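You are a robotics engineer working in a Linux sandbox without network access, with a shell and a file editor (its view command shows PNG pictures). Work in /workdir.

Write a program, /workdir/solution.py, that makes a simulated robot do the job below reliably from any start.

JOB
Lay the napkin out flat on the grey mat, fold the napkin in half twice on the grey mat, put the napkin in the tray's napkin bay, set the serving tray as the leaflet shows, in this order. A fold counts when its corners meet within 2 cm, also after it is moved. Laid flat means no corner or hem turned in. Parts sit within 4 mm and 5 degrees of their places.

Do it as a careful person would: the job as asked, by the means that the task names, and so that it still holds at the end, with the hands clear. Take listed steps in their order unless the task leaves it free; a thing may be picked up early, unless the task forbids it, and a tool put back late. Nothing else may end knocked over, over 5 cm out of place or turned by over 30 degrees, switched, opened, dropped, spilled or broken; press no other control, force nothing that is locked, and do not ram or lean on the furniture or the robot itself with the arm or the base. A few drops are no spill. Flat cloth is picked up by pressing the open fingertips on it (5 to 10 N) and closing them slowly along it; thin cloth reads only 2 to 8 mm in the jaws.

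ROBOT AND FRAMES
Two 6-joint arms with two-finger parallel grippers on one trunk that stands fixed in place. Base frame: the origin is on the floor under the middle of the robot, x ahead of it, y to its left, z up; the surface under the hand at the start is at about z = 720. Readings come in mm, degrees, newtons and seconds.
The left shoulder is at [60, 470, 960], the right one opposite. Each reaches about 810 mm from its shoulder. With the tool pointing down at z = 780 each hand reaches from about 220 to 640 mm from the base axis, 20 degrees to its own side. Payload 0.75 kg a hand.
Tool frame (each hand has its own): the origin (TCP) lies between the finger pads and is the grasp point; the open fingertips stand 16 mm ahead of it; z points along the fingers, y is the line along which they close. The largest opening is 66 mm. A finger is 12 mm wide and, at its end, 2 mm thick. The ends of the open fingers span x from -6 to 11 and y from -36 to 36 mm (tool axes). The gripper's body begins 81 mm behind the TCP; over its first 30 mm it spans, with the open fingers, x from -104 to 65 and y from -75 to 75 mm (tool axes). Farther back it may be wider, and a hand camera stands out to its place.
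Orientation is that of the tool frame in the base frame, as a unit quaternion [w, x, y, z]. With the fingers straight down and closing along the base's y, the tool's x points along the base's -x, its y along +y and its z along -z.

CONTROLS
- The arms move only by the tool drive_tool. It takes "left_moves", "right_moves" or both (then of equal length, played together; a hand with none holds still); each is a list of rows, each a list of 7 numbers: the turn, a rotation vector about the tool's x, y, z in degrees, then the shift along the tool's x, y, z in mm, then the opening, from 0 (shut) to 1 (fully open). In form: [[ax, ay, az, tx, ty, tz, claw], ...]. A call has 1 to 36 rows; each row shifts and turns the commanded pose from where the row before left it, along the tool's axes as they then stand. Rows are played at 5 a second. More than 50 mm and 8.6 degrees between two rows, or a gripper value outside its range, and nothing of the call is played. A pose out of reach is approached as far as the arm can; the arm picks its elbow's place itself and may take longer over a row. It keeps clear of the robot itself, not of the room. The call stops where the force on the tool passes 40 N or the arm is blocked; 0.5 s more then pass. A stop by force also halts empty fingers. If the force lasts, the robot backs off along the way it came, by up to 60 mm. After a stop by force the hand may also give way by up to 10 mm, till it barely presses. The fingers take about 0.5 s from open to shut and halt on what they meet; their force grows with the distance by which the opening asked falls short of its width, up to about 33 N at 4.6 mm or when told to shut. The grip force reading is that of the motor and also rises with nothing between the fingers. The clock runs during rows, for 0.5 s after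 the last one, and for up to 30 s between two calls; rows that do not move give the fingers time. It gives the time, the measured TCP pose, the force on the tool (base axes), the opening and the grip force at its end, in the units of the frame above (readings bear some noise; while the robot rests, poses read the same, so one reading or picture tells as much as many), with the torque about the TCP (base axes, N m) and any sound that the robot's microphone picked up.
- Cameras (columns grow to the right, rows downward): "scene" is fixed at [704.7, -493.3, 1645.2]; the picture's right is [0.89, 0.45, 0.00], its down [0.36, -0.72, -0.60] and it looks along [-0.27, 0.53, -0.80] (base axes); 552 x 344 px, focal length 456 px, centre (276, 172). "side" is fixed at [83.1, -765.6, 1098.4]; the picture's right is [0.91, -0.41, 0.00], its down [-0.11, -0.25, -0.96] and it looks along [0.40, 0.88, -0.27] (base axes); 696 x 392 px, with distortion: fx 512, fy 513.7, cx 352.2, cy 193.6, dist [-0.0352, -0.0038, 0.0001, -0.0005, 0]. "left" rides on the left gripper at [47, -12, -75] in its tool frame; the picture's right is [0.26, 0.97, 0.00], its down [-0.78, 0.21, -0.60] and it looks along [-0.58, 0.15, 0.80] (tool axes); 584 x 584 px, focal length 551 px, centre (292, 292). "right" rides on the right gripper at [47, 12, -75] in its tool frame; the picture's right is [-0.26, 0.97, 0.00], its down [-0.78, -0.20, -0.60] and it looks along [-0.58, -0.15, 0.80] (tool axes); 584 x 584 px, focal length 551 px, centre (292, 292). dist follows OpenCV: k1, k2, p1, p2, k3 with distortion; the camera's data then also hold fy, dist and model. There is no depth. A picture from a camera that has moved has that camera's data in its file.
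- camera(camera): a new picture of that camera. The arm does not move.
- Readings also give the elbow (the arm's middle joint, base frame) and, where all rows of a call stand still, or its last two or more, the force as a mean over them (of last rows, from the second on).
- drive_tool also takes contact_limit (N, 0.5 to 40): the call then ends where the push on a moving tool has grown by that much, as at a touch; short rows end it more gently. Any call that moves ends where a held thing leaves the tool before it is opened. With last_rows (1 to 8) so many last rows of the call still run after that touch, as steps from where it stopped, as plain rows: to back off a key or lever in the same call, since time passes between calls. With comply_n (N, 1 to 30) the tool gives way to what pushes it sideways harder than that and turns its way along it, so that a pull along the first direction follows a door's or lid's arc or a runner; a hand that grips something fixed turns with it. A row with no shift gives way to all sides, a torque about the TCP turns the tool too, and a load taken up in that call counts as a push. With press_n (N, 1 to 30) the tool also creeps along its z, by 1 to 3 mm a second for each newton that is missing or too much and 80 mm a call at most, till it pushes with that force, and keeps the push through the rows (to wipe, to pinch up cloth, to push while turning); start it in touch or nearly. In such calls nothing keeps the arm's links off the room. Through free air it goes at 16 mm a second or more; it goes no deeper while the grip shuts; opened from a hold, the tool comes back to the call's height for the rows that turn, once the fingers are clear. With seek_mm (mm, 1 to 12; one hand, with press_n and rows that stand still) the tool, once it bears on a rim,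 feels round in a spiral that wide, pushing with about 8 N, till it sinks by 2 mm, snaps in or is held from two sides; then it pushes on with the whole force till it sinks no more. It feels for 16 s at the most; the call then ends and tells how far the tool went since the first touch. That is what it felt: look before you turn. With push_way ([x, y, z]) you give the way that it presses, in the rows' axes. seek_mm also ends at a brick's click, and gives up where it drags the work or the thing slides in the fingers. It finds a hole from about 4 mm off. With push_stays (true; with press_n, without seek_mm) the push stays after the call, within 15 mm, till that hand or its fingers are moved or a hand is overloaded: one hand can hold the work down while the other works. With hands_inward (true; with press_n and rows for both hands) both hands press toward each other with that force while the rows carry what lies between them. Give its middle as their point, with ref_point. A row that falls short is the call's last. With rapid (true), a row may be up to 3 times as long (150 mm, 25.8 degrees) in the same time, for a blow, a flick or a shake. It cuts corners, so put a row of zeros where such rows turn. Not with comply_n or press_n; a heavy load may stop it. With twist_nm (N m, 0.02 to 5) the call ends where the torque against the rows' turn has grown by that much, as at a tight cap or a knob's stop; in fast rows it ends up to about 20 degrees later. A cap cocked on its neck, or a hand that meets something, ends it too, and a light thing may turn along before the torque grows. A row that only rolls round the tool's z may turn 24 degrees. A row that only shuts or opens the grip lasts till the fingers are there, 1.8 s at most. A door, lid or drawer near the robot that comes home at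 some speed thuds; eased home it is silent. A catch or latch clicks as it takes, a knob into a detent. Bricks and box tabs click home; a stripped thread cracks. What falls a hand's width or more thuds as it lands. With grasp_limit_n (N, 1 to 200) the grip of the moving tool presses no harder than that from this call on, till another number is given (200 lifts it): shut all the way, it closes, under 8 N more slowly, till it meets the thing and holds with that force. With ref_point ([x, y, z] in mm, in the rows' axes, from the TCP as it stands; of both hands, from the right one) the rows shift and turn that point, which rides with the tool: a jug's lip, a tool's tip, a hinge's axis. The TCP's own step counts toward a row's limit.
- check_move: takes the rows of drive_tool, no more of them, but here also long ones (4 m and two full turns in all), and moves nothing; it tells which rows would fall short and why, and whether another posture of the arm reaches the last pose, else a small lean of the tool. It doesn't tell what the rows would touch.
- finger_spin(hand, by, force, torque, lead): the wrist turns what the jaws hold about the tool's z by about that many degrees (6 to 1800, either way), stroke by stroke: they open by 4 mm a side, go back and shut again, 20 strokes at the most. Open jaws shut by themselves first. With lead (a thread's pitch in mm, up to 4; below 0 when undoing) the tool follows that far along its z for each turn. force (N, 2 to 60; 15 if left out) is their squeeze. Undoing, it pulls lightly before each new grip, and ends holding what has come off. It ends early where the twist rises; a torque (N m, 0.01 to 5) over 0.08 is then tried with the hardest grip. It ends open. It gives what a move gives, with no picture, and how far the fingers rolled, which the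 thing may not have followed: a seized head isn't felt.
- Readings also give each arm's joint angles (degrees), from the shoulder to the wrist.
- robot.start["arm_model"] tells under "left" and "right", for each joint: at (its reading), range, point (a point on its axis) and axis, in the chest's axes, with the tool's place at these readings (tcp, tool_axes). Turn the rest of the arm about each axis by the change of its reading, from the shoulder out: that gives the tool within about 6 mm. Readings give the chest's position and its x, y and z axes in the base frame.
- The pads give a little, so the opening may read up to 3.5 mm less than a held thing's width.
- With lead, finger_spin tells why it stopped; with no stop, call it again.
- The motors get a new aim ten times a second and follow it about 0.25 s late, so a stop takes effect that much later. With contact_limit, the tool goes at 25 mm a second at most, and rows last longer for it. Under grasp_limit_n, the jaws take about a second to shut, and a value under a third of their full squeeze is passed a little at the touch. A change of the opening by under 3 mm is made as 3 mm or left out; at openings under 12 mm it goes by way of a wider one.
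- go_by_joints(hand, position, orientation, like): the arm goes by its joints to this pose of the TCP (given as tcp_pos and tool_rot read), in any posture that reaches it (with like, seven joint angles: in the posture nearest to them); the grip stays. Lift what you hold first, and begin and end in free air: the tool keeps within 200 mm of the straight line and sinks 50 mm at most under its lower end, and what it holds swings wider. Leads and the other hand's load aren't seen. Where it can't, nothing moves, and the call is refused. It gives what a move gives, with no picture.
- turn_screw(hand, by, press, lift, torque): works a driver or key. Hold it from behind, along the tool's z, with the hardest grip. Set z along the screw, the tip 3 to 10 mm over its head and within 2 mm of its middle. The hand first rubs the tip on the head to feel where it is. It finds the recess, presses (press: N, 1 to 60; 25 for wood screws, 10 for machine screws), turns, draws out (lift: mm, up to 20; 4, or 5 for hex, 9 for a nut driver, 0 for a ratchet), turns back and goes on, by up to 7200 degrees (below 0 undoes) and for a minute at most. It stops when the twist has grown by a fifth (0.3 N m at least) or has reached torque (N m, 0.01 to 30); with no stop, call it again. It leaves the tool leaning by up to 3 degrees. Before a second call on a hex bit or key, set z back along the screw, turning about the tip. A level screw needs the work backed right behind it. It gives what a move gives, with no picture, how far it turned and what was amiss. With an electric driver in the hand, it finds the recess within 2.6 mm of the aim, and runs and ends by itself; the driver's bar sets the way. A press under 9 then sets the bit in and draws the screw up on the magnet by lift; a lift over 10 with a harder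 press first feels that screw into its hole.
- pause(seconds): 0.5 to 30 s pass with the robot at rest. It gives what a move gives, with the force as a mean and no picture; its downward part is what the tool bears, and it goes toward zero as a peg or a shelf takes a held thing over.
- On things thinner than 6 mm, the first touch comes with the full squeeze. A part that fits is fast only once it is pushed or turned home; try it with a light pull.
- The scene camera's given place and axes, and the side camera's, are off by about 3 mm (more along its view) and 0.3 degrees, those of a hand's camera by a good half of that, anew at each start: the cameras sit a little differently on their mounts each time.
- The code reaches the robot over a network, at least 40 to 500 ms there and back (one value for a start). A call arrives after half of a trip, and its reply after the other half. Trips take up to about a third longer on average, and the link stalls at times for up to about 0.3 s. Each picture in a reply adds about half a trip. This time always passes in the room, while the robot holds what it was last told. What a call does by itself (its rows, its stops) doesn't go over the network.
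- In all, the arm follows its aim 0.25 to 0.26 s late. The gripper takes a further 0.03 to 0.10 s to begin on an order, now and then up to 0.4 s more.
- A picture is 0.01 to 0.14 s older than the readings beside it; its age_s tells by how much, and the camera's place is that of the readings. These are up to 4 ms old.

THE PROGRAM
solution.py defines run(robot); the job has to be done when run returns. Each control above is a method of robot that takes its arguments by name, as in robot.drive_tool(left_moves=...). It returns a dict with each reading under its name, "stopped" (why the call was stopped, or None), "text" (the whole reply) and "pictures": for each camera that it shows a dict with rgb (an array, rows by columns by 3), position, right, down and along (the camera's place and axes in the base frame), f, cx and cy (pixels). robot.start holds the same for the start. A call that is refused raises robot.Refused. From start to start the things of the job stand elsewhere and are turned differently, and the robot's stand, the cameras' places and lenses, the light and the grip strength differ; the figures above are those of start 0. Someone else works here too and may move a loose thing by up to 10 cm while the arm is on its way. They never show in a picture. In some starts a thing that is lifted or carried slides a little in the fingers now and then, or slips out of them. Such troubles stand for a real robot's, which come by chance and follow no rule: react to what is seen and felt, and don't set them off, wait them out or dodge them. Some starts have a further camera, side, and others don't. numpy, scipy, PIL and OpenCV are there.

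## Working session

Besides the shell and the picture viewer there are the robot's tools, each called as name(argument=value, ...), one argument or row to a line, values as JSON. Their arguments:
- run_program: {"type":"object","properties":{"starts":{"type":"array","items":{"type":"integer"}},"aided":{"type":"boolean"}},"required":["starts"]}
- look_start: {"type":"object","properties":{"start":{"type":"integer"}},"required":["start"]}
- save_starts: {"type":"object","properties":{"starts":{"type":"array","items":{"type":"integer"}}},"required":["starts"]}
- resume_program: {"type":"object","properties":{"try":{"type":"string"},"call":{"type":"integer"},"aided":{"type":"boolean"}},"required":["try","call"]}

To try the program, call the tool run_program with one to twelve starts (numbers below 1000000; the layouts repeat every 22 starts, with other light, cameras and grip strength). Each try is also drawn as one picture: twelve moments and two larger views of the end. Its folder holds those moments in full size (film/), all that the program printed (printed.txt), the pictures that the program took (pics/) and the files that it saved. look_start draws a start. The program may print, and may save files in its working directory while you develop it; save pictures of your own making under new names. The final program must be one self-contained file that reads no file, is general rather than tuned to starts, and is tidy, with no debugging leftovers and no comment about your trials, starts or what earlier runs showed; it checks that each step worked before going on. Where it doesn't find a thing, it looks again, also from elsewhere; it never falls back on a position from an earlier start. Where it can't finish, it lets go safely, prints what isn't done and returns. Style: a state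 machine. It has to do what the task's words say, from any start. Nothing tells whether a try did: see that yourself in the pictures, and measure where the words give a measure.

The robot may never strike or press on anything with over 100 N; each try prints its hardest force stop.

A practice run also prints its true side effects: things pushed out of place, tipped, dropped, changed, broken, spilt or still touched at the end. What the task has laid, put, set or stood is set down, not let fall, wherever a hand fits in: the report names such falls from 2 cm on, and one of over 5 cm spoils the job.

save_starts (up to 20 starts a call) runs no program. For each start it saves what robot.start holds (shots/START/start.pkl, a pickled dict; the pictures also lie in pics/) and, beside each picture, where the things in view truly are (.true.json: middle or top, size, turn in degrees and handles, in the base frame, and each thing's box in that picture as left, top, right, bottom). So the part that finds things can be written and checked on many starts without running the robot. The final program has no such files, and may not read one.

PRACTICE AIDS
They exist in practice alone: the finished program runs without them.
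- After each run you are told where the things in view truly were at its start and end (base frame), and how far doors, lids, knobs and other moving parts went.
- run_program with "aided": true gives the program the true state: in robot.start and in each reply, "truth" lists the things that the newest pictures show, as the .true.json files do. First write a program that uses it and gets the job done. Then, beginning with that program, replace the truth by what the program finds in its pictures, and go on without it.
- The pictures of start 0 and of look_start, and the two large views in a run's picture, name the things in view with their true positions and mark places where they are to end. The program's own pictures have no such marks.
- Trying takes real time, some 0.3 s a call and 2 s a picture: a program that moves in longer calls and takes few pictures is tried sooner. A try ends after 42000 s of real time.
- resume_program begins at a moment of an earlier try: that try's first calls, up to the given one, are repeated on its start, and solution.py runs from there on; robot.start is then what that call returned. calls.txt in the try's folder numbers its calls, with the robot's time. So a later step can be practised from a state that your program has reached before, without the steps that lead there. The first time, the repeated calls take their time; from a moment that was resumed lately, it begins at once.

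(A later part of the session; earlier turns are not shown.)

```bash
cd /workdir && cat src/f_cloth.py
```

```text
# ------------------------------------------------------ handling the napkin

CLOTH = TABLE + 1       # where the fingertips meet flat cloth


class NapkinSteps:
    """The states that take the napkin from a heap to the tray's bay. Each returns the next one."""

    def look_down(self, spot, height=500.0, level=CLOTH, beyond=-np.inf, wide=False):
        """See the lying napkin from above: all of it that lies to the left of beyond."""
        arm, spot, views = self.left, at(spot, TABLE), []
        spots = [spot + heading(arm.azimuth(spot) + side) * 100 for side in (-90, 90)] if wide else [spot]
        while len(views) < len(spots):
            self.body.go(arm, arm.overlooking(spots[len(views)], height), speed=230)
            _D.tag = 'down'  #D
            views.append(self.body.view(arm))
            if len(views) == len(spots):
                napkin = Lying(views, level)
                hidden = napkin.hidden[napkin.hidden[:, 1] > beyond]
                if len(hidden) > 4 and len(views) < 6:
                    spots.append(at(hidden[np.argmax(norm(hidden[:, None] - spots).min(1))], TABLE))
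        self.napkin_place = napkin.frame.middle
        nap('   seen', False); log('   views', len(views), 'share', round(napkin.share, 2), 'size', napkin.frame.size, 'yaw', round(napkin.frame.yaw, 1), 'at', napkin.frame.middle[:2])  #D
        return napkin

    def look_round(self, arm, grip, level, distance):
        """See the lower end of the hanging napkin from three sides."""
        target = at(grip, level)
        stops = {angle: arm.sighting(target - heading(arm.azimuth(target) + angle) * distance, target)
                 for angle in range(-80, 81, 5)}
        stops = {angle: stop for angle, stop in stops.items() if stop and (90 if level > 1000 else 240) < stop[0][0] < 560}
        if not stops:
            raise Trouble("the hanging napkin cannot be looked at")
        least, most = min(stops) + 40, max(stops) - 40
        middle = np.clip(0, least, most) if least < most else (least + most) / 2
        views = []
        for angle in (middle - 40, middle, middle + 40):
            self.body.go(arm, stops[min(stops, key=lambda other: abs(other - angle))], speed=240)
            _D.tag = 'round!'  #D
            views.append(self.body.view(arm))
        hanging = Hanging(views, grip)
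        nap('   hang', False); log('   grip', grip, 'tip', hanging.tip, hanging.sure)  #D
        return hanging

    def rest(self, arm):
        return arm.aim((260, 300 * arm.side, 1050), 30, opening=JAW)

    def lift_napkin(self):
        """Pinch the napkin where it sticks out farthest, which is at a corner or near one."""
        body, left = self.body, self.left
        body.go(self.right, self.rest(self.right), speed=230)
        napkin = self.look_down(self.napkin_place, 420, BAY_FLOOR + 3)
        spots, middle = napkin.points[napkin.depth(napkin.points) > 16], napkin.points.mean(0)
        awkward = ((self.bay.margin(spots) < 32) & (self.tray.margin(spots) > -40) | (spots[:, 0] < 250)
                   | (norm((spots - left.shoulder)[:, :2]) > 660) | (norm(spots - self.missed) < 40))
        scores = (norm(spots - middle) if self.wanted is None else -norm(spots - self.wanted)) - 1000 * awkward
        spot = spots[scores.argmax()]
        if napkin.share > 0.6:
            # Held a little beside a corner, the napkin hangs with its side corners apart.
            spot = spots[np.argmax(scores - 1000 * (norm(spots - spot) < O('beside', 25)))]
        floor = BAY_FLOOR if self.bay.margin(spot) > 0 else TRAY_TOP if self.tray.margin(spot) > 0 else TABLE
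        spot = self.missed = at(spot, floor + 1)
        body.pinch(left, spot, left.standing(spot, left.handy(spot, bearing(spot - middle))), 40, within=5)
        self.missed, self.wanted = np.zeros(3), None
        body.go(left, left.aim(at(spot, TABLE + 120), 15), left.aim(at(middle, TABLE + 450), 60))
        self.napkin_place = np.array([360.0, 100.0, TABLE])
        return "take_hem"

    def hands(self):
        """The hand that holds the napkin, and the other one."""
        for arm in self.body.arms:
            if arm.holds:
                return arm, self.body.other(arm)
        raise Trouble("the napkin slipped from the hand")

    def pass_tip(self):
        """Let the napkin hang from one hand, and take its lowest tip, a corner, with the other."""
        body = self.body
        holder, taker = self.hands()
        side = holder.side
        high = np.array([320.0, 130.0 * side, 1400.0 if holder is self.left else 1560.0])
        body.move({holder: [holder.aim(high, 80)], taker: [self.rest(taker)]})
        hanging = self.look_round(taker, holder.place, 1100, 340)
        if not (1050 < hanging.tip[2] < 1150 and hanging.sure):
            body.go(holder, holder.aim(at(high, min(1570, high[2] + 1100 - hanging.tip[2])), 80))
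            hanging = self.look_round(taker, holder.place, 1110, 340)
        spot = hanging.tip + np.clip(hanging.section(15)[0] - hanging.tip, -8, 15) * [0.7, 0.7, 1]
        half = hanging.section(27)[1]
        R = min((taker.nearest_attitude(spot - 25 * UP, 155, roll) for roll in (0, -30, 30, -55, 55)),
                key=lambda axes: max(abs(axes[:, 1] @ half), 12))
        log('   half', half, 'across', round(abs(R[:, 1] @ half)))  #D
        self.close_on(taker, spot - R[:, 2] * 3, R, R[:, 2] * 60 + 10 * UP)
        length, low, high = holder.place[2] - taker.place[2], taker.place, np.array([340.0, 40.0 * side, 1410.0])
        body.move({holder: [holder.aim(low + length * np.array([0, 0.65 * side, 0.4]), 60),
                            holder.aim(high + length * np.array([0, 0.6 * side, -0.55]), 50)],
                   taker: [taker.aim(low + [0, -20 * side, 40], 110), taker.aim(high, 90)]})
        body.grip(holder, JAW)
        body.go(holder, holder.aim(holder.place + [-30, 100 * side, -60], 50))
        return "take_hem"

    def close_on(self, arm, grip, R, way):
        """Come along a way to hanging cloth and close on it."""
        lean, roll, side = arm.stance(grip, R)
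        before = (grip - way, R if arm.reaches(grip - way, R) else arm.nearest_attitude(grip - way, lean, roll, side), JAW)
        self.body.go(arm, before)
        _D.tag = 'near!'; self.body.view(arm)  #D
        self.body.go(arm, (grip - unit(way) * 6, R, JAW), speed=120)
        self.body.settle(arm, grip, within=3)
        _D.tag = 'at!'; self.body.view(arm)  #D
        self.body.grip(arm, 0, 2)
        show(arm, '   closed')  #D
        if not arm.holds:
            self.body.go(arm, before)
            raise Trouble("the fingers missed the hanging napkin")

    def take_hem(self):
        """With one corner in the left hand, take a hem close to the opposite corner, where it hangs singly."""
        left, right = self.left, self.right
        if self.hands()[0] is right:
            return "pass_tip"
        self.body.go(left, left.aim((340, 40, 1460), 90))
        try:
            hanging = self.look_round(right, left.place, 980, 290)
        except Trouble:
            return "pass_tip"
        if left.place[2] - hanging.tip[2] < 1.17 * NAPKIN:
            return "pass_tip"
        middle, half = hanging.section(48)
        options = []
        for hem in (middle + half, middle - half):
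            for off in range(-40, 41, 10):
                for lean in (115, 100, 85, 70):
                    yaw = bearing(middle - hem) + off
                    R = facing(yaw, lean)
                    grip = hanging.tip + (hem - hanging.tip) * O('hem_r', 0.5) + R[:, 2] * 4
                    if right.reaches(grip, R) and right.reaches(grip - R[:, 2] * 70, R):
                        awkward = max(0, abs(wrap(yaw - right.azimuth(grip) - 10)) - 30)
                        options.append((abs(off) + 0.5 * (115 - lean) + 0.6 * awkward, grip, R))
        if not options:
            raise Trouble("no hem of the hanging napkin is within reach")
        _, grip, R = min(options, key=lambda option: option[0])
        log('   section', middle, half, 'grip', grip, 'yaw', round(bearing(R[:, 2])))  #D
        self.close_on(right, grip, R, R[:, 2] * 70)
        return "lay_double"

    def lay_double(self):
        """Lay the napkin down doubled on a slant, which leaves a neighbour of the right hand's corner bare."""
        body, left, right = self.body, self.left, self.right
        chord = min(norm(left.place - right.place), 456)
        radius = 765 + np.clip(0.75 * (self.mat.middle[1] - 520), -120, 0)
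        low = np.array([330.0, 20.0, 1020.0])
        lefts = [left.aim(low + (chord - 15) * unit([0.1, 0.4, 0.9]), 80),
                 left.aim(low + [0, 40, 10] + (chord - 15) * unit([0.2, 0.9, 0.5]), 50, -50)]
        rights = [right.rolled(low, 130, -80), right.rolled(low + [0, 40, 10], 110, -90)]
        for azimuth, height, slack in ((72, 315, 0), (68.5, 265, 0), (61, 140, 0), (57, 45, 36)):
            way = heading(azimuth)
            lefts.append(left.aim(at(right.shoulder + way * (radius + chord - slack), TABLE + height), 0, azimuth - 180))
            rights.append(right.rolled(at(right.shoulder + way * radius, TABLE + max(height, 180)), 70, -90))
        body.go_both(lefts[:3], rights[:3], speed=170)
        body.wait(0.5)
        nap('hung')  #D
        body.go_both(lefts[3:], rights[3:], speed=130)
        if not left.holds or not right.holds:
            raise Trouble("the napkin slipped from a hand")
        self.bare_side = bearing(left.tips - right.tips) + 118
        body.grip(left, JAW, 2)
        body.go(left, left.aim(left.place + [0, 30, 120]))
        return "take_neighbour"

    def take_neighbour(self):
        body, left, right = self.body, self.left, self.right
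        napkin = self.look_down(right.tips + heading(self.bare_side - 63) * 240, 400, beyond=np.inf)
        corner, hems, cut = napkin.corner(self.bare_side)
        held, free = sorted(hems, key=lambda hem: -hem @ unit(right.tips - corner))
        log('   corner', corner, 'cut', round(cut), 'apart', round(norm(corner - right.tips)), 'held', round(bearing(held)), round(bearing(right.tips - corner)))  #D
        spot = corner + free * 33 + held * 14
        if (cut > 26.5 or not 0.55 < norm(corner - right.tips) / NAPKIN < 1.1 or self.tray.margin(spot) > -32
                or held @ unit(at(right.tips - corner, 0)) < 0.9):
            self.wanted = corner + heading(self.bare_side - 30) * 150
            raise Trouble("no neighbouring corner lies bare")
        try:
            body.pinch(left, spot, left.standing(spot, bearing(held)), 40, within=4)
        except Trouble:
            spot = spot + free * 8 + held * 6
            body.pinch(left, spot, left.standing(spot, bearing(held)), 50, within=4)
        body.go(left, left.aim(left.place + 80 * UP + 20 * held, 0, bearing(held)), speed=120)
        return "lay_flat"

    def lay_flat(self):
        """Hold the napkin up by two neighbouring corners and draw it down toward the robot."""
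        body, left, right = self.body, self.left, self.right
        far = right.within_reach(min(620, self.mat.middle[0] + 130), 768) + 390 * UP
        near = right.within_reach(300, 690) + 80 * UP
        back = unit(at(far - near, 0))
        across = np.cross(UP, back)

        def pair(p, lean, roll, drop=0.0):
            return left.aim(p + across * 342 - drop * UP, 0, bearing(-across)), right.rolled(p, lean, roll)

        high = pair(far + 10 * UP, 70, -165)
        body.go_both([left.aim((520, 450, 1080), 0, -100), high[0]], [right.rolled((500, 120, 1100), 70, -130), high[1]], speed=170)
        body.wait(1.5)
        nap('curtain')  #D
        body.go_both(*zip(pair(far - back * 30 - 8 * UP, 70, -165), pair(far - back * 190 - 165 * UP, 60, -160),
                          pair(near, 45, O('roll_e', -150), 25)), speed=150)
        nap('laid')  #D
        if not left.holds or not right.holds:
            raise Trouble("the napkin slipped from a hand")
        body.grip(right, 30, 2)
        body.go(right, (right.place - right.pose[1][:, 2] * 90, right.pose[1], None))
        body.smooth_out(left, back * 14)
        body.go(right, self.rest(right), speed=230)
        self.napkin_place = near + (back + across) * NAPKIN / 2
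        return "spread"

    def clear_edge(self):
        """From this y on, the mat is clear of the tray."""
        return max(self.mat.corners[:, 1].min(), self.tray.corners[:, 1].max() + 10)

    def clearance(self, outline):
        """How far an outline keeps inside the mat and off the tray."""
        return np.minimum(self.mat.margin(outline), -self.tray.margin(outline)).min(-1)

    def pull(self, napkin, way, turned=0.0):
        """Slide the lying napkin that way by its leading edge; taken off its middle line, it turns as it trails."""
        way, middle = at(way, 0), napkin.points.mean(0)
        spots = napkin.points[napkin.depth(napkin.points) > 30]
        far = np.maximum(*[norm((spots + end - self.left.shoulder)[:, :2]) for end in (0, way)])
        spots = spots[(self.tray.margin(spots) < -45) & (far < 640)]
        if not len(spots):
            raise Trouble("the napkin cannot be slid from where it lies")
        lead = heading(bearing(way) - turned)
        spot = spots[np.argmax((spots - middle) @ lead - 2 * norm(np.cross(spots - middle, lead)))]
        swing = (1 - np.exp(-norm(way) / 300)) * wrap(bearing(way) - bearing(spot - middle))
        goal = middle + way + turn(0, 0, swing) @ (spot - middle)
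        log('   pull', spot, goal - spot, 'swing', round(swing))  #D
        self.body.slide(self.left, spot, goal, self.left.azimuth((spot + goal) / 2))
        self.napkin_place = napkin.frame.middle + way

    def free_spot(self, yaw, size, least=0.0):
        """The handiest middle, from that y on, for a napkin of that size and yaw to lie clear on the mat."""
        outline = Frame((0, 0), yaw, size).outline * [1, 1, 0]
        middles = np.array([self.mat.place(x, y) for x in range(-140, 100, 6) for y in range(-140, 140, 6)])
        middles = middles[(middles[:, 0] + outline[:, 0].min() > 235) & (middles[:, 1] > least)]
        return middles[np.argmax(np.minimum(self.clearance(middles[:, None] + outline), 28) - middles[:, :2] @ [0.06, 0.03])]

    def centre_on_mat(self, napkin, size):
        """Slide the napkin, which should have that size, clear onto the mat and about square to it."""
        frame = napkin.frame
        self.pull(napkin, self.free_spot(0.6 * frame.yaw, size) - frame.middle, np.clip(-1.3 * frame.yaw, -25, 25))

    def spread(self):
        """Slide the napkin onto the mat, and away from any corner that lies tucked under."""
        tugs = 0
        for _ in range(10):
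            napkin = self.look_down(self.napkin_place, wide=True)
            if napkin.share < 0.7:
                raise Trouble("the napkin does not lie open")
            if self.clearance(napkin.outline) < 6:
                self.centre_on_mat(napkin, (NAPKIN, NAPKIN))
                continue
            corners = napkin.corners()
            lacks = NAPKIN - norm(corners - np.roll(corners, 1, 0))
            cuts = np.array([napkin.corner(napkin.frame.yaw + angle)[2] for angle in (-135, -45, 45, 135)])
            log('   sides', NAPKIN - lacks, 'cuts', np.round(cuts))  #D
            if napkin.share > 0.94 and cuts.max() < 14 and lacks.max() < 12:
                self.flat = napkin
                return "hand_over_hem"
            tugs += 1
            if tugs > 3:
                break
            worst = corners[np.argmax(cuts + np.maximum(lacks, np.roll(lacks, -1)).clip(0))]
            self.pull(napkin, unit(napkin.frame.middle - worst) * 80)
        raise Trouble("the napkin does not lie flat")

    def pinch_middle(self, spot, yaw, lean, opening, aside=0.0, **options):
        """Pinch the napkin on its middle line, which runs between two stripes, along yaw and close by the spot."""
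        body, left = self.body, self.left
        R = left.standing(spot, yaw, lean)
        body.go(left, (spot - R[:, 2] * TIP + 50 * UP, R, JAW), speed=180)
        _D.tag = 'line!'  #D
        line = stripe_border(body.view(left), spot + UP - heading(yaw + 90) * aside, heading(yaw + 90)) - UP
        log('   line off', round((line - spot) @ heading(yaw + 90), 1), 'aside', round(aside, 1))  #D
        body.pinch(left, line + heading(yaw + 90) * aside, R, opening, within=1.5, **options)
        nap('pinched')  #D
        return line

    def hand_over(self, spot, height, radius, lean, below, before):
        """Lift the pinched edge, bring it that close to the right shoulder and take it there beside the left fingers."""
        body, left, right, crease = self.body, self.left, self.right, self.crease
        meeting = next(p for p in spot - np.outer(range(4, 500, 2), crease) if norm((p - right.shoulder)[:2]) < radius)
        raised, R = at(meeting, TABLE + height), left.pose[1]
        grip, level, _ = right.pointing(raised - below * UP - before * crease, bearing(crease), lean)
        body.go_both([left.poised(at(spot, TABLE + height / 2), R), left.poised(at(spot, TABLE + height), R),
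                      left.poised(raised, facing(bearing(-crease), 35))],
                     [(grip - level[:, 2] * gap, level, JAW) for gap in (170, 140, 100)], speed=110)
        body.settle(left, raised - left.pose[1][:, 2] * TIP, tries=1)
        nap('offered')  #D
        self.close_on(right, left.tips - below * UP - before * crease, level, level[:, 2] * 85)
        body.grip(left, 40, 2)
        body.go(left, (left.place + crease * 40 + 60 * UP, None, JAW))

    def hand_over_hem(self):
        """Pinch the middle of the right hem and give it, doubled, to the right hand."""
        corners = self.flat.corners()
        hem = corners[:2].mean(0)
        self.crease = unit(corners[2:].mean(0) - hem)
        spot = self.pinch_middle(hem + self.crease * 14, bearing(self.crease) - 180, 15, 40)
        self.hand_over(spot, height=215, radius=766, lean=76, below=20, before=3)
        return "pinch_hem"

    def far_hem(self, length):
        """The middle of the hem that lies that far from the right hand, and the way out across it."""
        right = self.right
        napkin = self.look_down(right.tips + self.crease * length * 0.7, beyond=right.tips[1] + length * 0.6)
        far, near = (napkin.corner(bearing(self.crease) + angle)[0] for angle in (-40, 40))
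        along, spot = unit(far - near), (far + near) / 2
        out = np.cross(UP, along)
        log('   corners', far, near, round(norm(far - near)))  #D
        if abs(norm(far - near) - NAPKIN) > 80:
            raise Trouble("the left hem does not lie open")
        hem = napkin.outline[np.abs((napkin.outline - spot) @ along) < 18]
        return spot + out * np.percentile((hem - spot) @ out, 85), out

    def pinch_hem(self):
        """Pinch the middle of the left hem too."""
        spot, out = self.far_hem(NAPKIN)
        self.pinch_middle(spot - out * 16, bearing(out), 0, 40)
        return "fold_first"

    def fold(self, length, span, rise, pitch):
        """Lift the napkin by the line between the hands and draw it down taut, so that the halves lie on each other."""
        body, left, right = self.body, self.left, self.right
        far, near = right.within_reach(575, 762), right.within_reach(338, 712)
        way = unit(near - far)
        crease = np.cross(way, UP)
        R = turn(0, 0, wrap(bearing(crease) - bearing(left.pose[1][:, 1]) + 90, 180)) @ left.pose[1]

        def pair(share, height):
            grip = at(far + (near - far) * share, TABLE + height)
            lean = np.interp(height, (34, 56, 80), (50, 60, 72))
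            ahead = span + TIP * np.sin(np.radians(lean))
            return left.poised(grip + crease * ahead + rise * UP, R), right.pointing(grip, bearing(crease), lean)

        level = right.tips + unit(at(left.tips - right.tips, 0)) * span + rise * UP
        body.go(left, left.poised(level, left.pose[1]), speed=130)
        body.go_both([left.poised(at(level, TABLE + 205 + rise), left.pose[1]), pair(0.0, 205)[0]],
                     [right.pointing(at(right.place, TABLE + 205), bearing(self.crease), 72), pair(0.0, 205)[1]], speed=130)
        body.wait(1.0)
        hangs(self); log('   span', round(norm(left.tips - right.tips)), round(span), left.force, right.force, left.width, right.width)  #D
        body.go_both(*zip(*[pair(*key) for key in ((0.05, 165), (0.25, 140), (0.55, 110), (0.8, 70), (1.0, 36))]), speed=100)
        nap('laid')  #D
        if not left.holds or not right.holds:
            raise Trouble("the napkin slipped from a hand")
        body.grip(right, 30, 2)
        body.go(right, (right.place - right.pose[1][:, 2] * 70 + 30 * UP, right.pose[1], None), speed=150)
        body.go(right, self.rest(right), speed=230)
        nap('free')  #D
        body.go(left, left.poised(at(left.tips + way * 20, TABLE + 16), turn(crease * pitch) @ left.pose[1]), speed=80)
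        body.let_go(left, way * 15)
        self.napkin_place, self.napkin_yaw = near + crease * length / 2 - way * NAPKIN / 4, bearing(-way)

    def fold_first(self):
        self.fold(NAPKIN, span=NAPKIN - 55, rise=10, pitch=0)
        return "settle_strip"

    def look_at_folded(self, size):
        """See the folded napkin, whose frame has its x axis pointing away from the last fold, and check its size."""
        napkin = self.look_down(self.napkin_place, 480, wide=size[1] > 300)
        frame = napkin.align(self.napkin_yaw)
        self.napkin_yaw = frame.yaw
        if np.abs(frame.size - size).max() > 40:
            raise Trouble("the fold is not straight")
        return napkin

    def settle_strip(self):
        """Slide the folded strip wholly onto the mat."""
        for _ in range(3):
            napkin = self.look_at_folded((NAPKIN / 2, NAPKIN))
            if self.clearance(napkin.outline) > 6:
                nap('strip', False)  #D
                return "turn_strip"
            self.centre_on_mat(napkin, napkin.frame.size + [80, 0])
        raise Trouble("the folded strip does not lie on the mat")

    def swing(self, frame, angle, goal):
        """Turn the folded napkin by drawing one end round: that end which brings it nearest to the goal."""
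        options = []
        for side in range(4):
            out, reach = heading(frame.yaw + 90 * side), frame.size[side % 2] / 2 - 34
            spot, lever = frame.middle + out * reach, reach + frame.size @ frame.size / 12 / reach
            for ahead in (0.3, 0.6, 1.0) if frame.size[side % 2] > 0.8 * frame.size.max() else ():
                pivot = spot - lever * (out - np.sign(angle) * ahead * np.cross(UP, out))
                end, middle = (pivot + turn(0, 0, angle) @ (p - pivot) for p in (spot, frame.middle))
                outline = Frame(middle, frame.yaw + angle, frame.size).outline
                worst = min(self.clearance(outline), 10) + sum(min(p[0] - 270, 640 - norm((p - self.left.shoulder)[:2]), 0) for p in (spot, end))
                options.append((norm(middle - goal) - 6 * worst - 30 * ahead, spot, end, middle))
        _, spot, end, self.napkin_place = min(options, key=lambda option: option[0])
        log('   swing', round(angle), spot, end, 'to', self.napkin_place)  #D
        self.body.slide(self.left, spot, end, self.left.azimuth((spot + end) / 2), angle)
        self.napkin_yaw = frame.yaw + angle

    def turn_strip(self):
        """Turn and slide the strip until its fold faces the right arm."""
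        size = (NAPKIN / 2, NAPKIN)
        goal = self.free_spot(68, size, least=300)
        for _ in range(6):
            napkin = self.look_at_folded(size)
            frame = napkin.frame
            angle = wrap(68 - frame.yaw)
            log('   yaw', round(frame.yaw), 'goal', goal)  #D
            if abs(angle) > 10:
                self.swing(frame, np.clip(angle, -O('swing', 95), O('swing', 95)), goal)
            elif np.any(np.abs(frame.own(goal)) > (70, 50)) or self.tray.margin(frame.place(-size[0] / 2, 0)) > -25:
                self.pull(napkin, goal - frame.middle)
            else:
                self.strip = napkin
                return "hand_over_fold"
        raise Trouble("the strip cannot be turned")

    def hand_over_fold(self):
        """Pinch the middle of the first fold and give it to the right hand."""
        corners = self.strip.corners()
        middle = corners[[0, 3]].mean(0)
        self.crease = unit(corners[1:3].mean(0) - middle)
        rel('start', np.cross(UP, self.crease))  #D
        spot = self.pinch_middle(middle + self.crease * O('c_in', 28), bearing(self.crease) - 180, 15, 40)
        self.hand_over(spot, height=O('c_h', 95), radius=756, lean=66, below=12, before=14)
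        return "pinch_hems"

    def pinch_hems(self):
        """Pinch both hems of the strip in their middle."""
        spot, out = self.far_hem(NAPKIN / 2)
        self.pinch_middle(spot - out * O('h_in', 24), bearing(out), 0, JAW, newtons=12, ridge=26)
        return "fold_second"

    def fold_second(self):
        log('   apart', norm(self.left.tips - self.right.tips))  #D
        self.fold(NAPKIN / 2, span=O('span2', 128), rise=O('rise2', -6), pitch=35)
        return "check_square"

    def check_square(self):
        napkin = self.square = self.look_at_folded((NAPKIN / 2, NAPKIN / 2))
        nap('square', False); rel('end', -heading(self.napkin_yaw))  #D
        return "stow"

    def stow(self):
        """Take the folded napkin by its fold and draw it over the tray's rim into the bay, as far as the hand reaches."""
        body, frame, bay = self.body, self.square.frame, self.bay
        spot = frame.place(16 - frame.size[0] / 2, 0, CLOTH)
        arm, aside = self.left, bay.own(frame.middle)[0]
        if bay.margin(spot) > 0:
            arm, spot = self.nearest_arm(bay.place(0, -80)), at(spot, BAY_FLOOR + 1)
        body.go(body.other(arm), self.rest(body.other(arm)), speed=230)
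        body.pinch(arm, spot, arm.standing(spot, frame.yaw - 90), 56, 2, within=4)
        nap('pinched3')  #D
        keys = np.array([(0.2, 135, 75), (-0.4, 55, 75), (-0.4, -30, 50), (0, -86, 22)]) * [aside, 1, 1]
        way = [bay.place(x, y, TABLE + height) for a, b in zip(keys, keys[1:]) for x, y, height in np.linspace(a, b, 4)[1:]]
        way = [p for p in way[:-1] if bay.own(p)[1] < bay.own(spot)[1]] + way[-1:]
        way = [p for p in way if norm((p - arm.shoulder)[:2]) < 675]
        way = [at(spot, TABLE + 50), *way[:-1], at(way[-1], TABLE + 22)]
        body.go(arm, *[arm.poised(p, facing(bay.yaw)) for p in way], speed=70)
        nap('in')  #D
        body.let_go(arm)
        self.napkin_place, self.napkin_yaw = way[-1] + heading(bay.yaw + 90) * 85, bay.yaw + 90
        return "check_bay"

    def check_bay(self):
        napkin = self.square = self.look_down(self.napkin_place, 400, BAY_FLOOR + 4)
        napkin.align(self.napkin_yaw)
        nap('stowed', False); rel('bay', -heading(self.napkin_yaw)); log('   bay margin', self.bay.margin(napkin.outline).min(), self.bay.own(napkin.frame.middle))  #D
        if self.bay.margin(napkin.outline).min() < 0:
            return "stow"
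        return "find_parts"
```

```bash
cd /workdir && cat src/h_job.py && cat dev/main.py && cat mk.sh && cat src/z_dev.py
```

```text
# ------------------------------------------------------------------ the job

# For each pair of survey pictures and each hand: place, lean and yaw.
SURVEY = [(((300, 330, 1080), -10, -30), ((230, -280, 1050), -5, 10)),
          (((250, 170, 1060), 0, 10), ((330, -330, 1020), -15, 60)),
          (((430, 330, 980), -15, -95), ((260, -170, 940), 5, -20)),
          (((330, 110, 940), 15, -40), ((470, -330, 960), 0, 110)),
          (((300, 420, 1150), -15, -5), ((300, -40, 1030), 5, 20)),
          (((480, 380, 1200), -25, 100), ((380, -60, 930), 25, 70)),
          (((400, 30, 960), 20, 0), ((300, -400, 1000), 0, 30)),
          (((480, 120, 1000), 10, -130), ((380, -330, 900), 15, 40))]

# Where the job goes on after a trouble in each state.
FALLBACK = dict(survey="survey", lift_napkin="lift_napkin", pass_tip="take_hem", take_hem="take_hem",
                lay_double="take_hem", take_neighbour="lift_napkin", lay_flat="take_hem", spread="lift_napkin",
                hand_over_hem="spread", pinch_hem="spread", fold_first="spread", settle_strip="lift_napkin", turn_strip="lift_napkin",
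                hand_over_fold="turn_strip", pinch_hems="turn_strip", fold_second="lift_napkin", check_square="lift_napkin", stow="check_square", check_bay="lift_napkin",
                find_parts="find_parts", choose_way="find_parts", aim_at_seat="find_parts", take_part="find_parts",
                carry_part="put_back", seat_part="put_back", stand_part="find_parts", put_back="find_parts",
                check_part="find_parts", press_cap="find_parts", check_tray="find_parts")


class Job(NapkinSteps, TraySteps):
    """The state machine."""

    def __init__(self, body):
        self.body, self.left, self.right = body, body.left, body.right
        self.tray = self.mat = self.napkin_place = None
        self.napkin_yaw = 0.0
        self.troubles, self.fallback = 0, "survey"
        self.missed, self.wanted = np.zeros(3), None
        self.parts = all_parts()

    @property
    def bay(self):
        return Frame(self.tray.place(-40, 0), self.tray.yaw, (232, 250))

    def survey(self):
        """Look at the table from many sides, calibrate the arms by it and find the tray and the mat."""
        body, views = self.body, []
        for left, right in SURVEY:
            body.go_both([self.left.aim(*left, JAW)], [self.right.aim(*right, JAW)], speed=240)
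            views += [body.view(arm) for arm in body.arms]
        miss, rays = calibrate(body.arms, views)
        if miss > 0.6 or min(rays) < 100:
            raise Trouble("the hands' pictures do not fit together")
        self.tray, self.mat = find_tray(views), find_mat(views)
        self.napkin_place = Lying(views, TABLE + 25).frame.middle
        return "lift_napkin"

    def free_hands(self, keeper=None):
        """Set down what the hands hold, but for the keeper, and raise them."""
        body = self.body
        for arm in body.arms:
            if arm is keeper:
                continue
            if arm.holds and not keeper:
                out = at(arm.place - arm.shoulder, 0)
                spot = arm.shoulder + unit(out) * min(norm(out), 730)
                if arm.place[2] > TABLE + 250:
                    spot = arm.within_reach(420, 700 if arm is self.right else 400)
                body.go(arm, (at(spot, min(arm.place[2], TABLE + 110)), None, None), speed=130)
            body.grip(arm, JAW, 2)
            body.go(arm, arm.aim(at(arm.place + [0, 60 * arm.side, 0], max(arm.place[2], TABLE + 200)), 40))

    def recover(self):
        """Make ready for the state that follows a trouble."""
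        holder = next((arm for arm in self.body.arms if arm.holds), None)
        if self.fallback == "put_back" and self.part.is_in(self.move[0]):
            return self.fallback
        if self.fallback in ("find_parts", "put_back"):
            for arm in self.body.arms:
                if arm.opening == 0:
                    self.body.grip(arm, min(arm.width + 14, JAW), 2)
            return "find_parts"
        if self.fallback == "take_hem" and holder:
            self.free_hands(holder)
            self.body.go(holder, holder.aim(at(holder.place, max(holder.place[2], TABLE + 300)), 70))
            return self.fallback
        self.free_hands()
        return "lift_napkin" if self.fallback == "take_hem" else self.fallback

    def run(self, state="survey"):
        while state and self.troubles <= O('troubles', 2):
            _D.state = state; _D.tag = ''; save_state(self, state); log(f'== {state} t={_D.now} real={time.time() - _D.t0:.0f}')  #D
            if state == O('until', None) and _D.calls > _D.begun: return  #D
            try:
                state = getattr(self, state)()
            except Trouble as trouble:
                print(f"{state}: {trouble}")
                log('!!', state, trouble)  #D
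                self.troubles += 1
                self.fallback, state = FALLBACK.get(state, self.fallback), "recover"
def order():
    """options of this run; resumed runs take theirs in turn from the queue"""
    plan = json.load(open('/workdir/plan.json')); opt = dict(plan.get('all', {}))
    if _D.first['time'] > 1:
        for n, o in enumerate(plan['queue']):
            if o['start'] != start_no(): continue
            try: os.mkdir(f'/workdir/var/{n}'); opt.update(o); break
            except FileExistsError: pass
        else: raise SystemError('no order')
    return opt
def O(key, default): return _D.opt.get(key, default)
def run(robot):
    _D.first = dict(robot.start); _D.opt = order(); job = Job(dev_body(robot)); state = 'survey'
    if 'state' in _D.opt: state = load_state(job, _D.opt['state']); state = O('begin', state); job.troubles = 0
    _D.begun = _D.calls; log('options', _D.opt)
    try: job.run(state)
    except Exception: log(traceback.format_exc()); print(traceback.format_exc()[-600:])
    log(f'== end t={_D.now} real={time.time() - _D.t0:.0f}')
cd /workdir; F=""; for n in "$@"; do F="$F dev/$n.py"; done; cat src/[a-y]_*.py src/z_dev.py $F > solution.py; python3 -m py_compile solution.py


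# ==== development only ====
import pickle, time, os, io, json, traceback
np.set_printoptions(suppress=True, precision=1, linewidth=220)
class _D: n = 0; truth = {}; t0 = time.time(); now = 0; last = None; tag = ''; calls = 0; variant = 0; opt = {}; state = ''
class _Spy:
    def __init__(s, robot):
        s._r = robot; s.start = robot.start; s.Refused = robot.Refused; _D.last = robot.start; _D.t0 = time.time()
        for t in robot.start.get('truth') or []: _D.truth[t['name']] = t
    def __getattr__(s, name):
        f = getattr(s._r, name)
        def call(**kw):
            if time.time() - _D.t0 > O('real', 2400): raise SystemError('out of real time')
            _D.calls += 1; r = f(**kw)
            for t in r.get('truth') or []: _D.truth[t['name']] = t
            if 'time' in r: _D.now = r['time']; _D.last = r
            open('text.txt','a').write(f'--- {_D.calls} {name} {[(k,len(v) if isinstance(v,list) else v) for k,v in kw.items()]}\n'+r.get('text','')+'\n')
            for k in r:
                if 'out of reach' in k: log('   SHORT', k[:10], r[k])
            if r.get('stopped'): log('   STOP', name, r['stopped'][:110])
            if name == 'camera':
                p = dict(r['pictures'][kw['camera']])
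                p.update(cam=kw['camera'], tag=_D.tag, state=_D.state, truth=r.get('truth'), calls=_D.calls, cal={a.name: (a.offsets, a.mount) for a in _D.body.arms},
                         read={k: v for k, v in _D.last.items() if k not in ('pictures', 'text', 'truth', 'arm_model')})
                pickle.dump(p, open(f'p{_D.n:03d}.pkl', 'wb')); _D.n += 1
            return r
        return call
def log(*a):
    with open('log.txt', 'a') as f: print(f'[{_D.calls}]', *a, file=f)
def dev_body(robot):
    if 'arm_model' not in robot.start: robot.start['arm_model'] = pickle.load(open('/workdir/shots/0/start.pkl', 'rb'))['arm_model']
    _D.body = Body(_Spy(robot)); return _D.body
def show(arm, tag=''):
    p = arm.place; lean, yaw, side = arm.stance(*arm.pose); yaw += arm.azimuth(p)
    log(tag, arm.name, p, f'lean {lean:.1f} side {side:.1f} yaw {yaw:.1f} w {arm.width}', 'F', arm.force)
def pic(b, cam, tag=''):
    _D.tag = tag; v = b.view(cam); _D.tag = ''; return v
def corners(): return np.array(_D.truth['napkin']['own_corners'], float)
def gaps():
    c = corners(); return [int(norm(c[i] - c[j])) for i, j in ((0, 1), (1, 2), (2, 3), (3, 0), (0, 2), (1, 3))]
def nap(tag='', look=True):
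    if not _D.truth: return
    if look and O('side', 0): pic(_D.body, 'side', tag + '_s')
    if look: pic(_D.body, 'scene', tag)
    t = _D.truth.get('napkin')
    if t: log(tag, 'NAP', corners().astype(int).tolist(), 'open', t['lies_open'], 'top', t['top_z'], 'gaps', gaps())
def rel(tag, way):
    if not _D.truth: return
    c = corners(); c = (c - c.mean(0)) @ np.array([np.cross(way, UP), way, UP]).T
    log('   rel', tag, '(crease,way,up)', np.round(c).astype(int).tolist())
def off(part, foot):
    t = _D.truth.get(part.name)
    return '' if t is None or foot is None else foot - np.array(t['centre']) + part.height / 2 * UP
def seat_error(part):
    t, tray = _D.truth.get(part.name), _D.truth.get('serving tray')
    if t is None: return ''
    if part.is_cap: base = np.array(_D.truth[part.seat.name]['centre']) + part.seat.height / 2 * UP
    else: base = Frame(tray['centre'], tray['yaw'] + 90, (1, 1)).place(WELLS_X, part.seat, TRAY_TOP)
    return 'TRUE', np.array(t['centre']) - part.height / 2 * UP - base, 'tilt', t['tilt'], tray['centre'][:2]
def start_no(): return int(os.getcwd().split('start')[-1].split('_')[0])
class _P(pickle.Pickler):
    def persistent_id(s, o):
        if isinstance(o, Arm): return ('arm', o.name)
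        if isinstance(o, Body): return ('body',)
        if globals().get(type(o).__name__) is type(o) and type(o).__module__ == Arm.__module__: return ('obj', type(o).__name__, o.__dict__)
class _U(pickle.Unpickler):
    def persistent_load(s, k):
        if k[0] == 'arm': return getattr(_D.body, k[1])
        if k[0] == 'body': return _D.body
        o = object.__new__(globals()[k[1]]); o.__dict__.update(k[2]); return o
def save_state(job, name):
    arms = [(a.offsets, a.mount, a.command, a.opening, a.lag, a.slack) for a in _D.body.arms]
    _P(open(f's{_D.calls:04d}_{name}.pkl', 'wb')).dump((name, _D.calls, arms, {k: v for k, v in job.__dict__.items()}, _D.truth))
def fix_shapes(job):
    new = all_parts()
    for a, b in zip(new, job.parts): a.foot, a.seated, a.tried = b.foot, b.seated, getattr(b, 'tried', False)
    if getattr(job, 'part', None): job.part = next(p for p in new if p.name == job.part.name)
    job.parts = new
def load_state(job, path):
    name, _D.calls, arms, d, truth = _U(open(path, 'rb')).load(); job.__dict__.update(d); fix_shapes(job); _D.truth = {**truth, **_D.truth}
    for a, v in zip(_D.body.arms, arms): a.offsets, a.mount, a.command, a.opening, a.lag, a.slack = (*v, np.zeros(6))[:6]
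    return name
def order():
    """options of this run; resumed runs take theirs in turn from the queue"""
    plan = json.load(open('/workdir/plan.json')); opt = dict(plan.get('all', {}))
    if _D.first['time'] > 1:
        for n, o in enumerate(plan['queue']):
            if o['start'] != start_no(): continue
            try: os.mkdir(f'/workdir/var/{n}'); opt.update(o); break
            except FileExistsError: pass
        else: raise SystemError('no order')
    return opt
def O(key, default): return _D.opt.get(key, default)
def hangs(job, tag='hang'):
    if not _D.truth: return
    nap(tag); c = corners(); a = unit(at(job.left.tips - job.right.tips, 0))
    log('      along/across/down', np.round((c - job.left.tips) @ np.array([a, np.cross(a, UP), -UP]).T).astype(int).tolist())
```

```bash
cd /workdir && cat src/d_cloth_sight.py && cat src/c_plan.py
```

```text
# ------------------------------------------------------- seeing the napkin

NAPKIN = 372.0      # length of a hem
CHECK = NAPKIN / 12.5   # period of its pattern


def redness(rgb):
    r, g, b = np.moveaxis(rgb / (rgb.sum(-1, keepdims=True) + 40), -1, 0)
    return r - g - 1.6 * np.abs(g - b - 0.004) - np.maximum(g - b - 0.025, 0)


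def checks(red):
    """The red checks of the napkin and the pink ones that adjoin them."""
    pink = cv2.morphologyEx((red > 0.028).astype(np.uint8), cv2.MORPH_OPEN, disc(3))
    strong = cv2.morphologyEx((red > 0.085).astype(np.uint8), cv2.MORPH_OPEN, disc(3))
    _, labels = cv2.connectedComponents(pink)
    return np.isin(labels, np.unique(labels[(strong > 0) & (pink > 0)])).astype(np.uint8)


def outline_in(view, distance):
    """Where a picture shows the napkin (1), something else (0) or nothing that can be told (-1)."""
    per_mm = view.focal[0] / distance
    mask = cv2.morphologyEx(checks(redness(balanced(view))), cv2.MORPH_CLOSE, disc(24 * per_mm))
    mask = cv2.dilate(mask, disc(6 * per_mm)).astype(np.int8)
    mask[view.free() == 0] = -1
    return mask


def sample(image, pixels, outside):
    u = np.round(pixels).astype(int)
    inside = (u >= 0).all(-1) & (u < image.shape[1::-1]).all(-1)
    return np.where(inside, image[np.where(inside, u[..., 1], 0), np.where(inside, u[..., 0], 0)], outside)


def stripe_border(view, spot, way):
    """The spot, moved that way or back onto the nearest border between two stripes."""
    steps, rows = np.arange(-44.0, 45.0), np.arange(-30.0, 31.0, 2)[:, None]
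    red = view.shows(redness(balanced(view)), spot + rows[..., None] * np.cross(way, UP) + steps[:, None] * way)
    weights = np.isfinite(red) * np.cos(steps / 90 * np.pi) ** 2 * np.cos(rows / 64 * np.pi) + 1e-9
    red = np.clip(np.nan_to_num(red), 0, 0.25)
    wave = ((red - np.average(red, 1, weights, keepdims=True)) * weights).sum(0) @ np.exp(-2j * np.pi / CHECK * steps)
    return spot + way * wrap(CHECK * (0.25 - np.angle(wave) / (2 * np.pi)), CHECK / 2)


class Hanging:
    """The lower end of the hanging napkin, carved out by its outlines in several views."""

    def __init__(self, views, grip):
        self.views = views
        self.masks = [outline_in(view, norm(view.eye[:2] - grip[:2])) for view in views]
        span = np.arange(-170, 171, 4.0)
        grid = np.stack(np.meshgrid(grip[0] + span, grip[1] + span, np.arange(max(grip[2] - 600, TABLE + 40), grip[2] - 80, 4.0),
                                    indexing="ij"), -1)
        votes = np.array([sample(mask, view.project(grid), -1) for view, mask in zip(views, self.masks)])
        labels, count = ndimage.label((votes != 0).all(0) & ((votes > 0).sum(0) >= 2), np.ones((3, 3, 3)))
        if not count:
            raise Trouble("the napkin is not seen hanging from the hand")
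        sizes = np.bincount(labels.ravel())[1:]
        self.tip = self.lowest(grid[np.isin(labels, 1 + np.flatnonzero(sizes > 0.05 * sizes.max()))])
        # Seen edge-on, the very tip is too thin to show, so one view may miss it.
        self.tip = self.lowest(grid[(norm(grid - self.tip) < 38) & ((votes > 0).sum(0) >= 2)])
        self.sure = all(sample(mask, view.project(self.tip - 12 * UP), -1) >= 0 for view, mask in zip(views, self.masks))

    @staticmethod
    def lowest(points):
        points = points[points[:, 2] < points[:, 2].min() + 3]
        return points[np.argmin(norm(points - np.median(points, 0)))] + UP

    def section(self, height):
        """The middle of the napkin that far above its tip, and the way from there to one of its hems."""
        middle = self.tip
        for level in np.linspace(0, height, int(height / 6) + 1)[1:]:
            middle = at(middle, self.tip[2] + level)
            acrosses, middles, halves = [], [], []
            steps = np.arange(-level * 1.5 - 15, level * 1.5 + 15)
            for view, mask in zip(self.views, self.masks):
                across = unit(np.cross(UP, middle - view.eye))
                runs, count = ndimage.label(sample(mask, view.project(middle + steps[:, None] * across), -1) > 0)
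                if count:
                    run = steps[runs == runs[runs > 0][np.argmin(np.abs(steps[runs > 0]))]]
                    acrosses.append(across[:2])
                    middles.append(run.mean())
                    halves.append(max(np.ptp(run) / 2 - 3, 0))
            if len(acrosses) < 2:
                raise Trouble("the napkin's tip is not seen clearly")
            middle = middle + at(np.linalg.lstsq(acrosses, middles, rcond=None)[0], 0)
        ways = np.array([heading(a) for a in range(0, 180, 3)])
        shares = np.abs(ways[:, :2] @ np.transpose(acrosses))
        lengths = np.minimum(shares @ halves / (shares ** 2).sum(1), 1.1 * height)
        best = np.argmin(norm(shares * lengths[:, None] - halves))
        return middle, ways[best] * lengths[best]


class Lying:
    """The outline and pattern of the napkin where it lies, from views above it."""

    def __init__(self, views, level=TABLE + 1):
        self.level, points = level, plan(level)
        images = [balanced(view) for view in views]
        self.red = mosaic(views, map(redness, images), points)
        pink, strong = (cv2.morphologyEx((self.red > least).astype(np.uint8), cv2.MORPH_OPEN, disc(3))
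                        for least in (0.026, 0.085))
        pink &= cv2.dilate(strong, disc(44 / CELL))
        labels, _ = ndimage.label(cv2.morphologyEx(pink, cv2.MORPH_CLOSE, disc(34 / CELL)))
        sizes = np.bincount(labels.ravel(), minlength=2)[1:] * CELL ** 2
        if sizes.max() < 0.04 * NAPKIN ** 2:
            raise Trouble("the napkin is not seen")
        self.mask = self.with_white_checks(labels == 1 + sizes.argmax(), mosaic(views, [rgb.min(-1) for rgb in images], points))
        self.share = self.mask.sum() * CELL ** 2 / NAPKIN ** 2
        self.points = points[self.mask]
        self.outline = points[self.mask & ~ndimage.binary_erosion(self.mask)]
        self.hidden = points[self.mask & ndimage.binary_dilation(np.isnan(self.red), iterations=3)]
        middle, size, yaw = cv2.minAreaRect(self.outline[:, :2].astype(np.float32))
        self.frame = Frame(middle, wrap(yaw, 90), np.array(size if abs(wrap(yaw, 180)) < 45 else size[::-1]) + CELL)

    @staticmethod
    def with_white_checks(mask, light):
        """Add the light patches on the border of the coloured checks, unless they reach far out as the table does."""
        gap = ndimage.distance_transform_edt(~mask) * CELL
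        ring = (gap > 14) & (gap < 30) & np.isfinite(light)
        total, weight = (cv2.GaussianBlur(np.where(ring, layer, 0).astype(np.float32), (0, 0), 10 / CELL) for layer in (light, 1))
        patches, _ = ndimage.label((gap > 0) & (light * weight > 1.3 * total))
        mask = mask | ~np.isin(patches, [0, *np.unique(patches[gap > 20])])
        labels, _ = ndimage.label(cv2.morphologyEx(mask.astype(np.uint8), cv2.MORPH_OPEN, disc(3)))
        return ndimage.binary_fill_holes(labels == 1 + np.bincount(labels.ravel())[1:].argmax())

    def depth(self, spots):
        """How far inside the outline the spots lie."""
        cells = np.moveaxis(np.asarray(spots)[..., :2] - PLAN_CORNER, -1, 0) / CELL
        return ndimage.map_coordinates(ndimage.distance_transform_edt(self.mask) * CELL, cells.reshape(2, -1), order=1)

    def stripes(self, spot, yaws, reach=36.0):
        """Strength and phase, as complex numbers, of the stripes that cross each yaw round a spot."""
        offsets, red = self.points - at(spot, self.level), np.nan_to_num(np.clip(self.red[self.mask], 0, 0.25))
        near = norm(offsets) < reach
        weights = np.cos(norm(offsets[near]) / reach * np.pi / 2)
        red = (red[near] - np.average(red[near], weights=weights)) * weights / weights.sum()
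        return np.exp(-2j * np.pi / CHECK * np.array([heading(yaw) for yaw in yaws]) @ offsets[near].T) @ red

    def corner(self, outward):
        """The corner that points about that way: its place, the ways of its hems and how much is cut off it."""
        point = self.outline[np.argmax(self.outline @ heading(outward))]
        near = self.points[norm(self.points - point) < 50]
        inward = bearing(near.mean(0) - point)
        yaws = inward - 45 + np.arange(-30.0, 31.0)
        strength = np.abs(self.stripes(near.mean(0), yaws)) + np.abs(self.stripes(near.mean(0), yaws + 90))
        hems = np.array([heading(yaws[strength.argmax()] + angle) for angle in (0, 90)])
        place = at((np.min(near @ hems.T, 0) - CELL / 2) @ hems, self.level)
        return place, hems, norm(self.outline - place).min()

    def corners(self):
        return np.array([self.corner(self.frame.yaw + angle)[0] for angle in (-135, -45, 45, 135)])

    def align(self, yaw):
        """Take the side that is nearest to that yaw for the frame's x axis."""
        quarters = round((yaw - self.frame.yaw) / 90)
        self.frame = Frame(self.frame.middle, self.frame.yaw + 90 * quarters, np.roll(self.frame.size, quarters))
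        return self.frame


# ------------------------------------------------------ the table from above

CELL = 2.0
PLAN_CORNER, PLAN_CELLS = np.array([130.0, -560.0]), (390, 740)
MAT_SIZE, TRAY_SIZE = np.array([540.0, 560.0]), np.array([330.0, 270.0])
TRAY_TOP, BAY_FLOOR = TABLE + 20, TABLE + 6


def plan(level):
    """A grid of points over the table: rows run along x, columns along y."""
    cells = np.moveaxis(np.indices(PLAN_CELLS), 0, -1)
    return np.dstack([PLAN_CORNER + cells * CELL, np.full(PLAN_CELLS, level)])


def mosaic(views, images, points):
    """What most of the views show at the points."""
    with warnings.catch_warnings(action="ignore"):
        return np.nanmedian([view.shows(image, points) for view, image in zip(views, images)], 0)


def disc(size):
    size = max(int(size), 1) | 1
    return cv2.getStructuringElement(cv2.MORPH_ELLIPSE, (size, size))


def balanced(view):
    """The picture, smoothed a little and rid of its colour cast."""
    rgb = cv2.GaussianBlur(view.rgb.astype(np.float32), (0, 0), 0.9)
    pixels = rgb[view.free() > 0][::7]
    pixels = pixels[(pixels.max(1) < 245) & (pixels.min(1) > 45) & (pixels.min(1) > 0.72 * pixels.max(1))]
    cast = np.median(pixels / pixels.mean(1, keepdims=True), 0) if len(pixels) > 500 else 1.0
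    return rgb / np.float32(cast)


class Frame:
    """A rectangle on the table."""

    def __init__(self, middle, yaw, size):
        self.middle, self.yaw, self.size = at(middle, TABLE), yaw, np.asarray(size)

    def place(self, x, y, z=TABLE):
        return at(self.middle + turn(0, 0, self.yaw) @ [x, y, 0], z)

    def own(self, points):
        return ((np.asarray(points) - self.middle) @ turn(0, 0, self.yaw))[..., :2]

    def margin(self, points):
        """How far the points lie inside the rectangle."""
        return (self.size / 2 - np.abs(self.own(points))).min(-1)

    @property
    def corners(self):
        return np.array([self.place(*(self.size / 2 * signs)) for signs in ([-1, -1], [1, -1], [1, 1], [-1, 1])])

    @property
    def outline(self):
        return np.linspace(self.corners, np.roll(self.corners, 1, 0), 12).reshape(-1, 3)

    @classmethod
    def found(cls, evidence, size, yaws):
        """The rectangle of that size whose border has the most evidence inside and the least outside."""
        known = np.isfinite(evidence)
        evidence = np.where(known, evidence, np.mean(evidence[known])).astype(np.float32)
        reach = int(norm(size) / 2 / CELL) + 8
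        offsets = np.dstack([*np.indices((2 * reach + 1,) * 2) - reach, np.zeros((2 * reach + 1,) * 2)]) * CELL
        fits = []
        for yaw in yaws:
            margin = cls(np.zeros(2), yaw, size).margin(offsets)
            ring = np.clip(margin / CELL, -1, 1) * (np.abs(margin) < 10)
            scores = cv2.filter2D(evidence, -1, (2 * ring / np.abs(ring).sum()).astype(np.float32))
            scores[:int(size.min() / 2 / CELL)] = 0
            cell = np.unravel_index(scores.argmax(), scores.shape)
            fits.append((scores[cell], cls(PLAN_CORNER + CELL * np.array(cell), yaw, size)))
        return max(fits, key=lambda fit: fit[0])


def brownness(rgb):
    r, g, b = np.moveaxis(rgb, -1, 0)
    return np.clip((r - b - 2 * np.maximum(np.abs(g - (0.35 * r + 0.65 * b)) - 0.15 * (r - b), 0)) / (r + g + b + 20) / 0.13, 0, 1)


def find_tray(views):
    evidence = mosaic(views, [brownness(balanced(view)) for view in views], plan(TRAY_TOP - 4))
    _, tray = Frame.found(evidence, TRAY_SIZE, np.arange(-42, 43, 3))
    score, tray = Frame.found(evidence, TRAY_SIZE, tray.yaw + np.arange(-2, 2.1, 0.5))
    if score < 0.3:
        raise Trouble("the tray is not seen")
    return tray


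def find_mat(views):
    evidence = mosaic(views, [-np.log(balanced(view).mean(2) + 30) for view in views], plan(TABLE))
    score, mat = Frame.found(evidence, MAT_SIZE, np.arange(-6, 7, 2))
    if score < 0.1:
        raise Trouble("the mat is not seen")
    return mat
```

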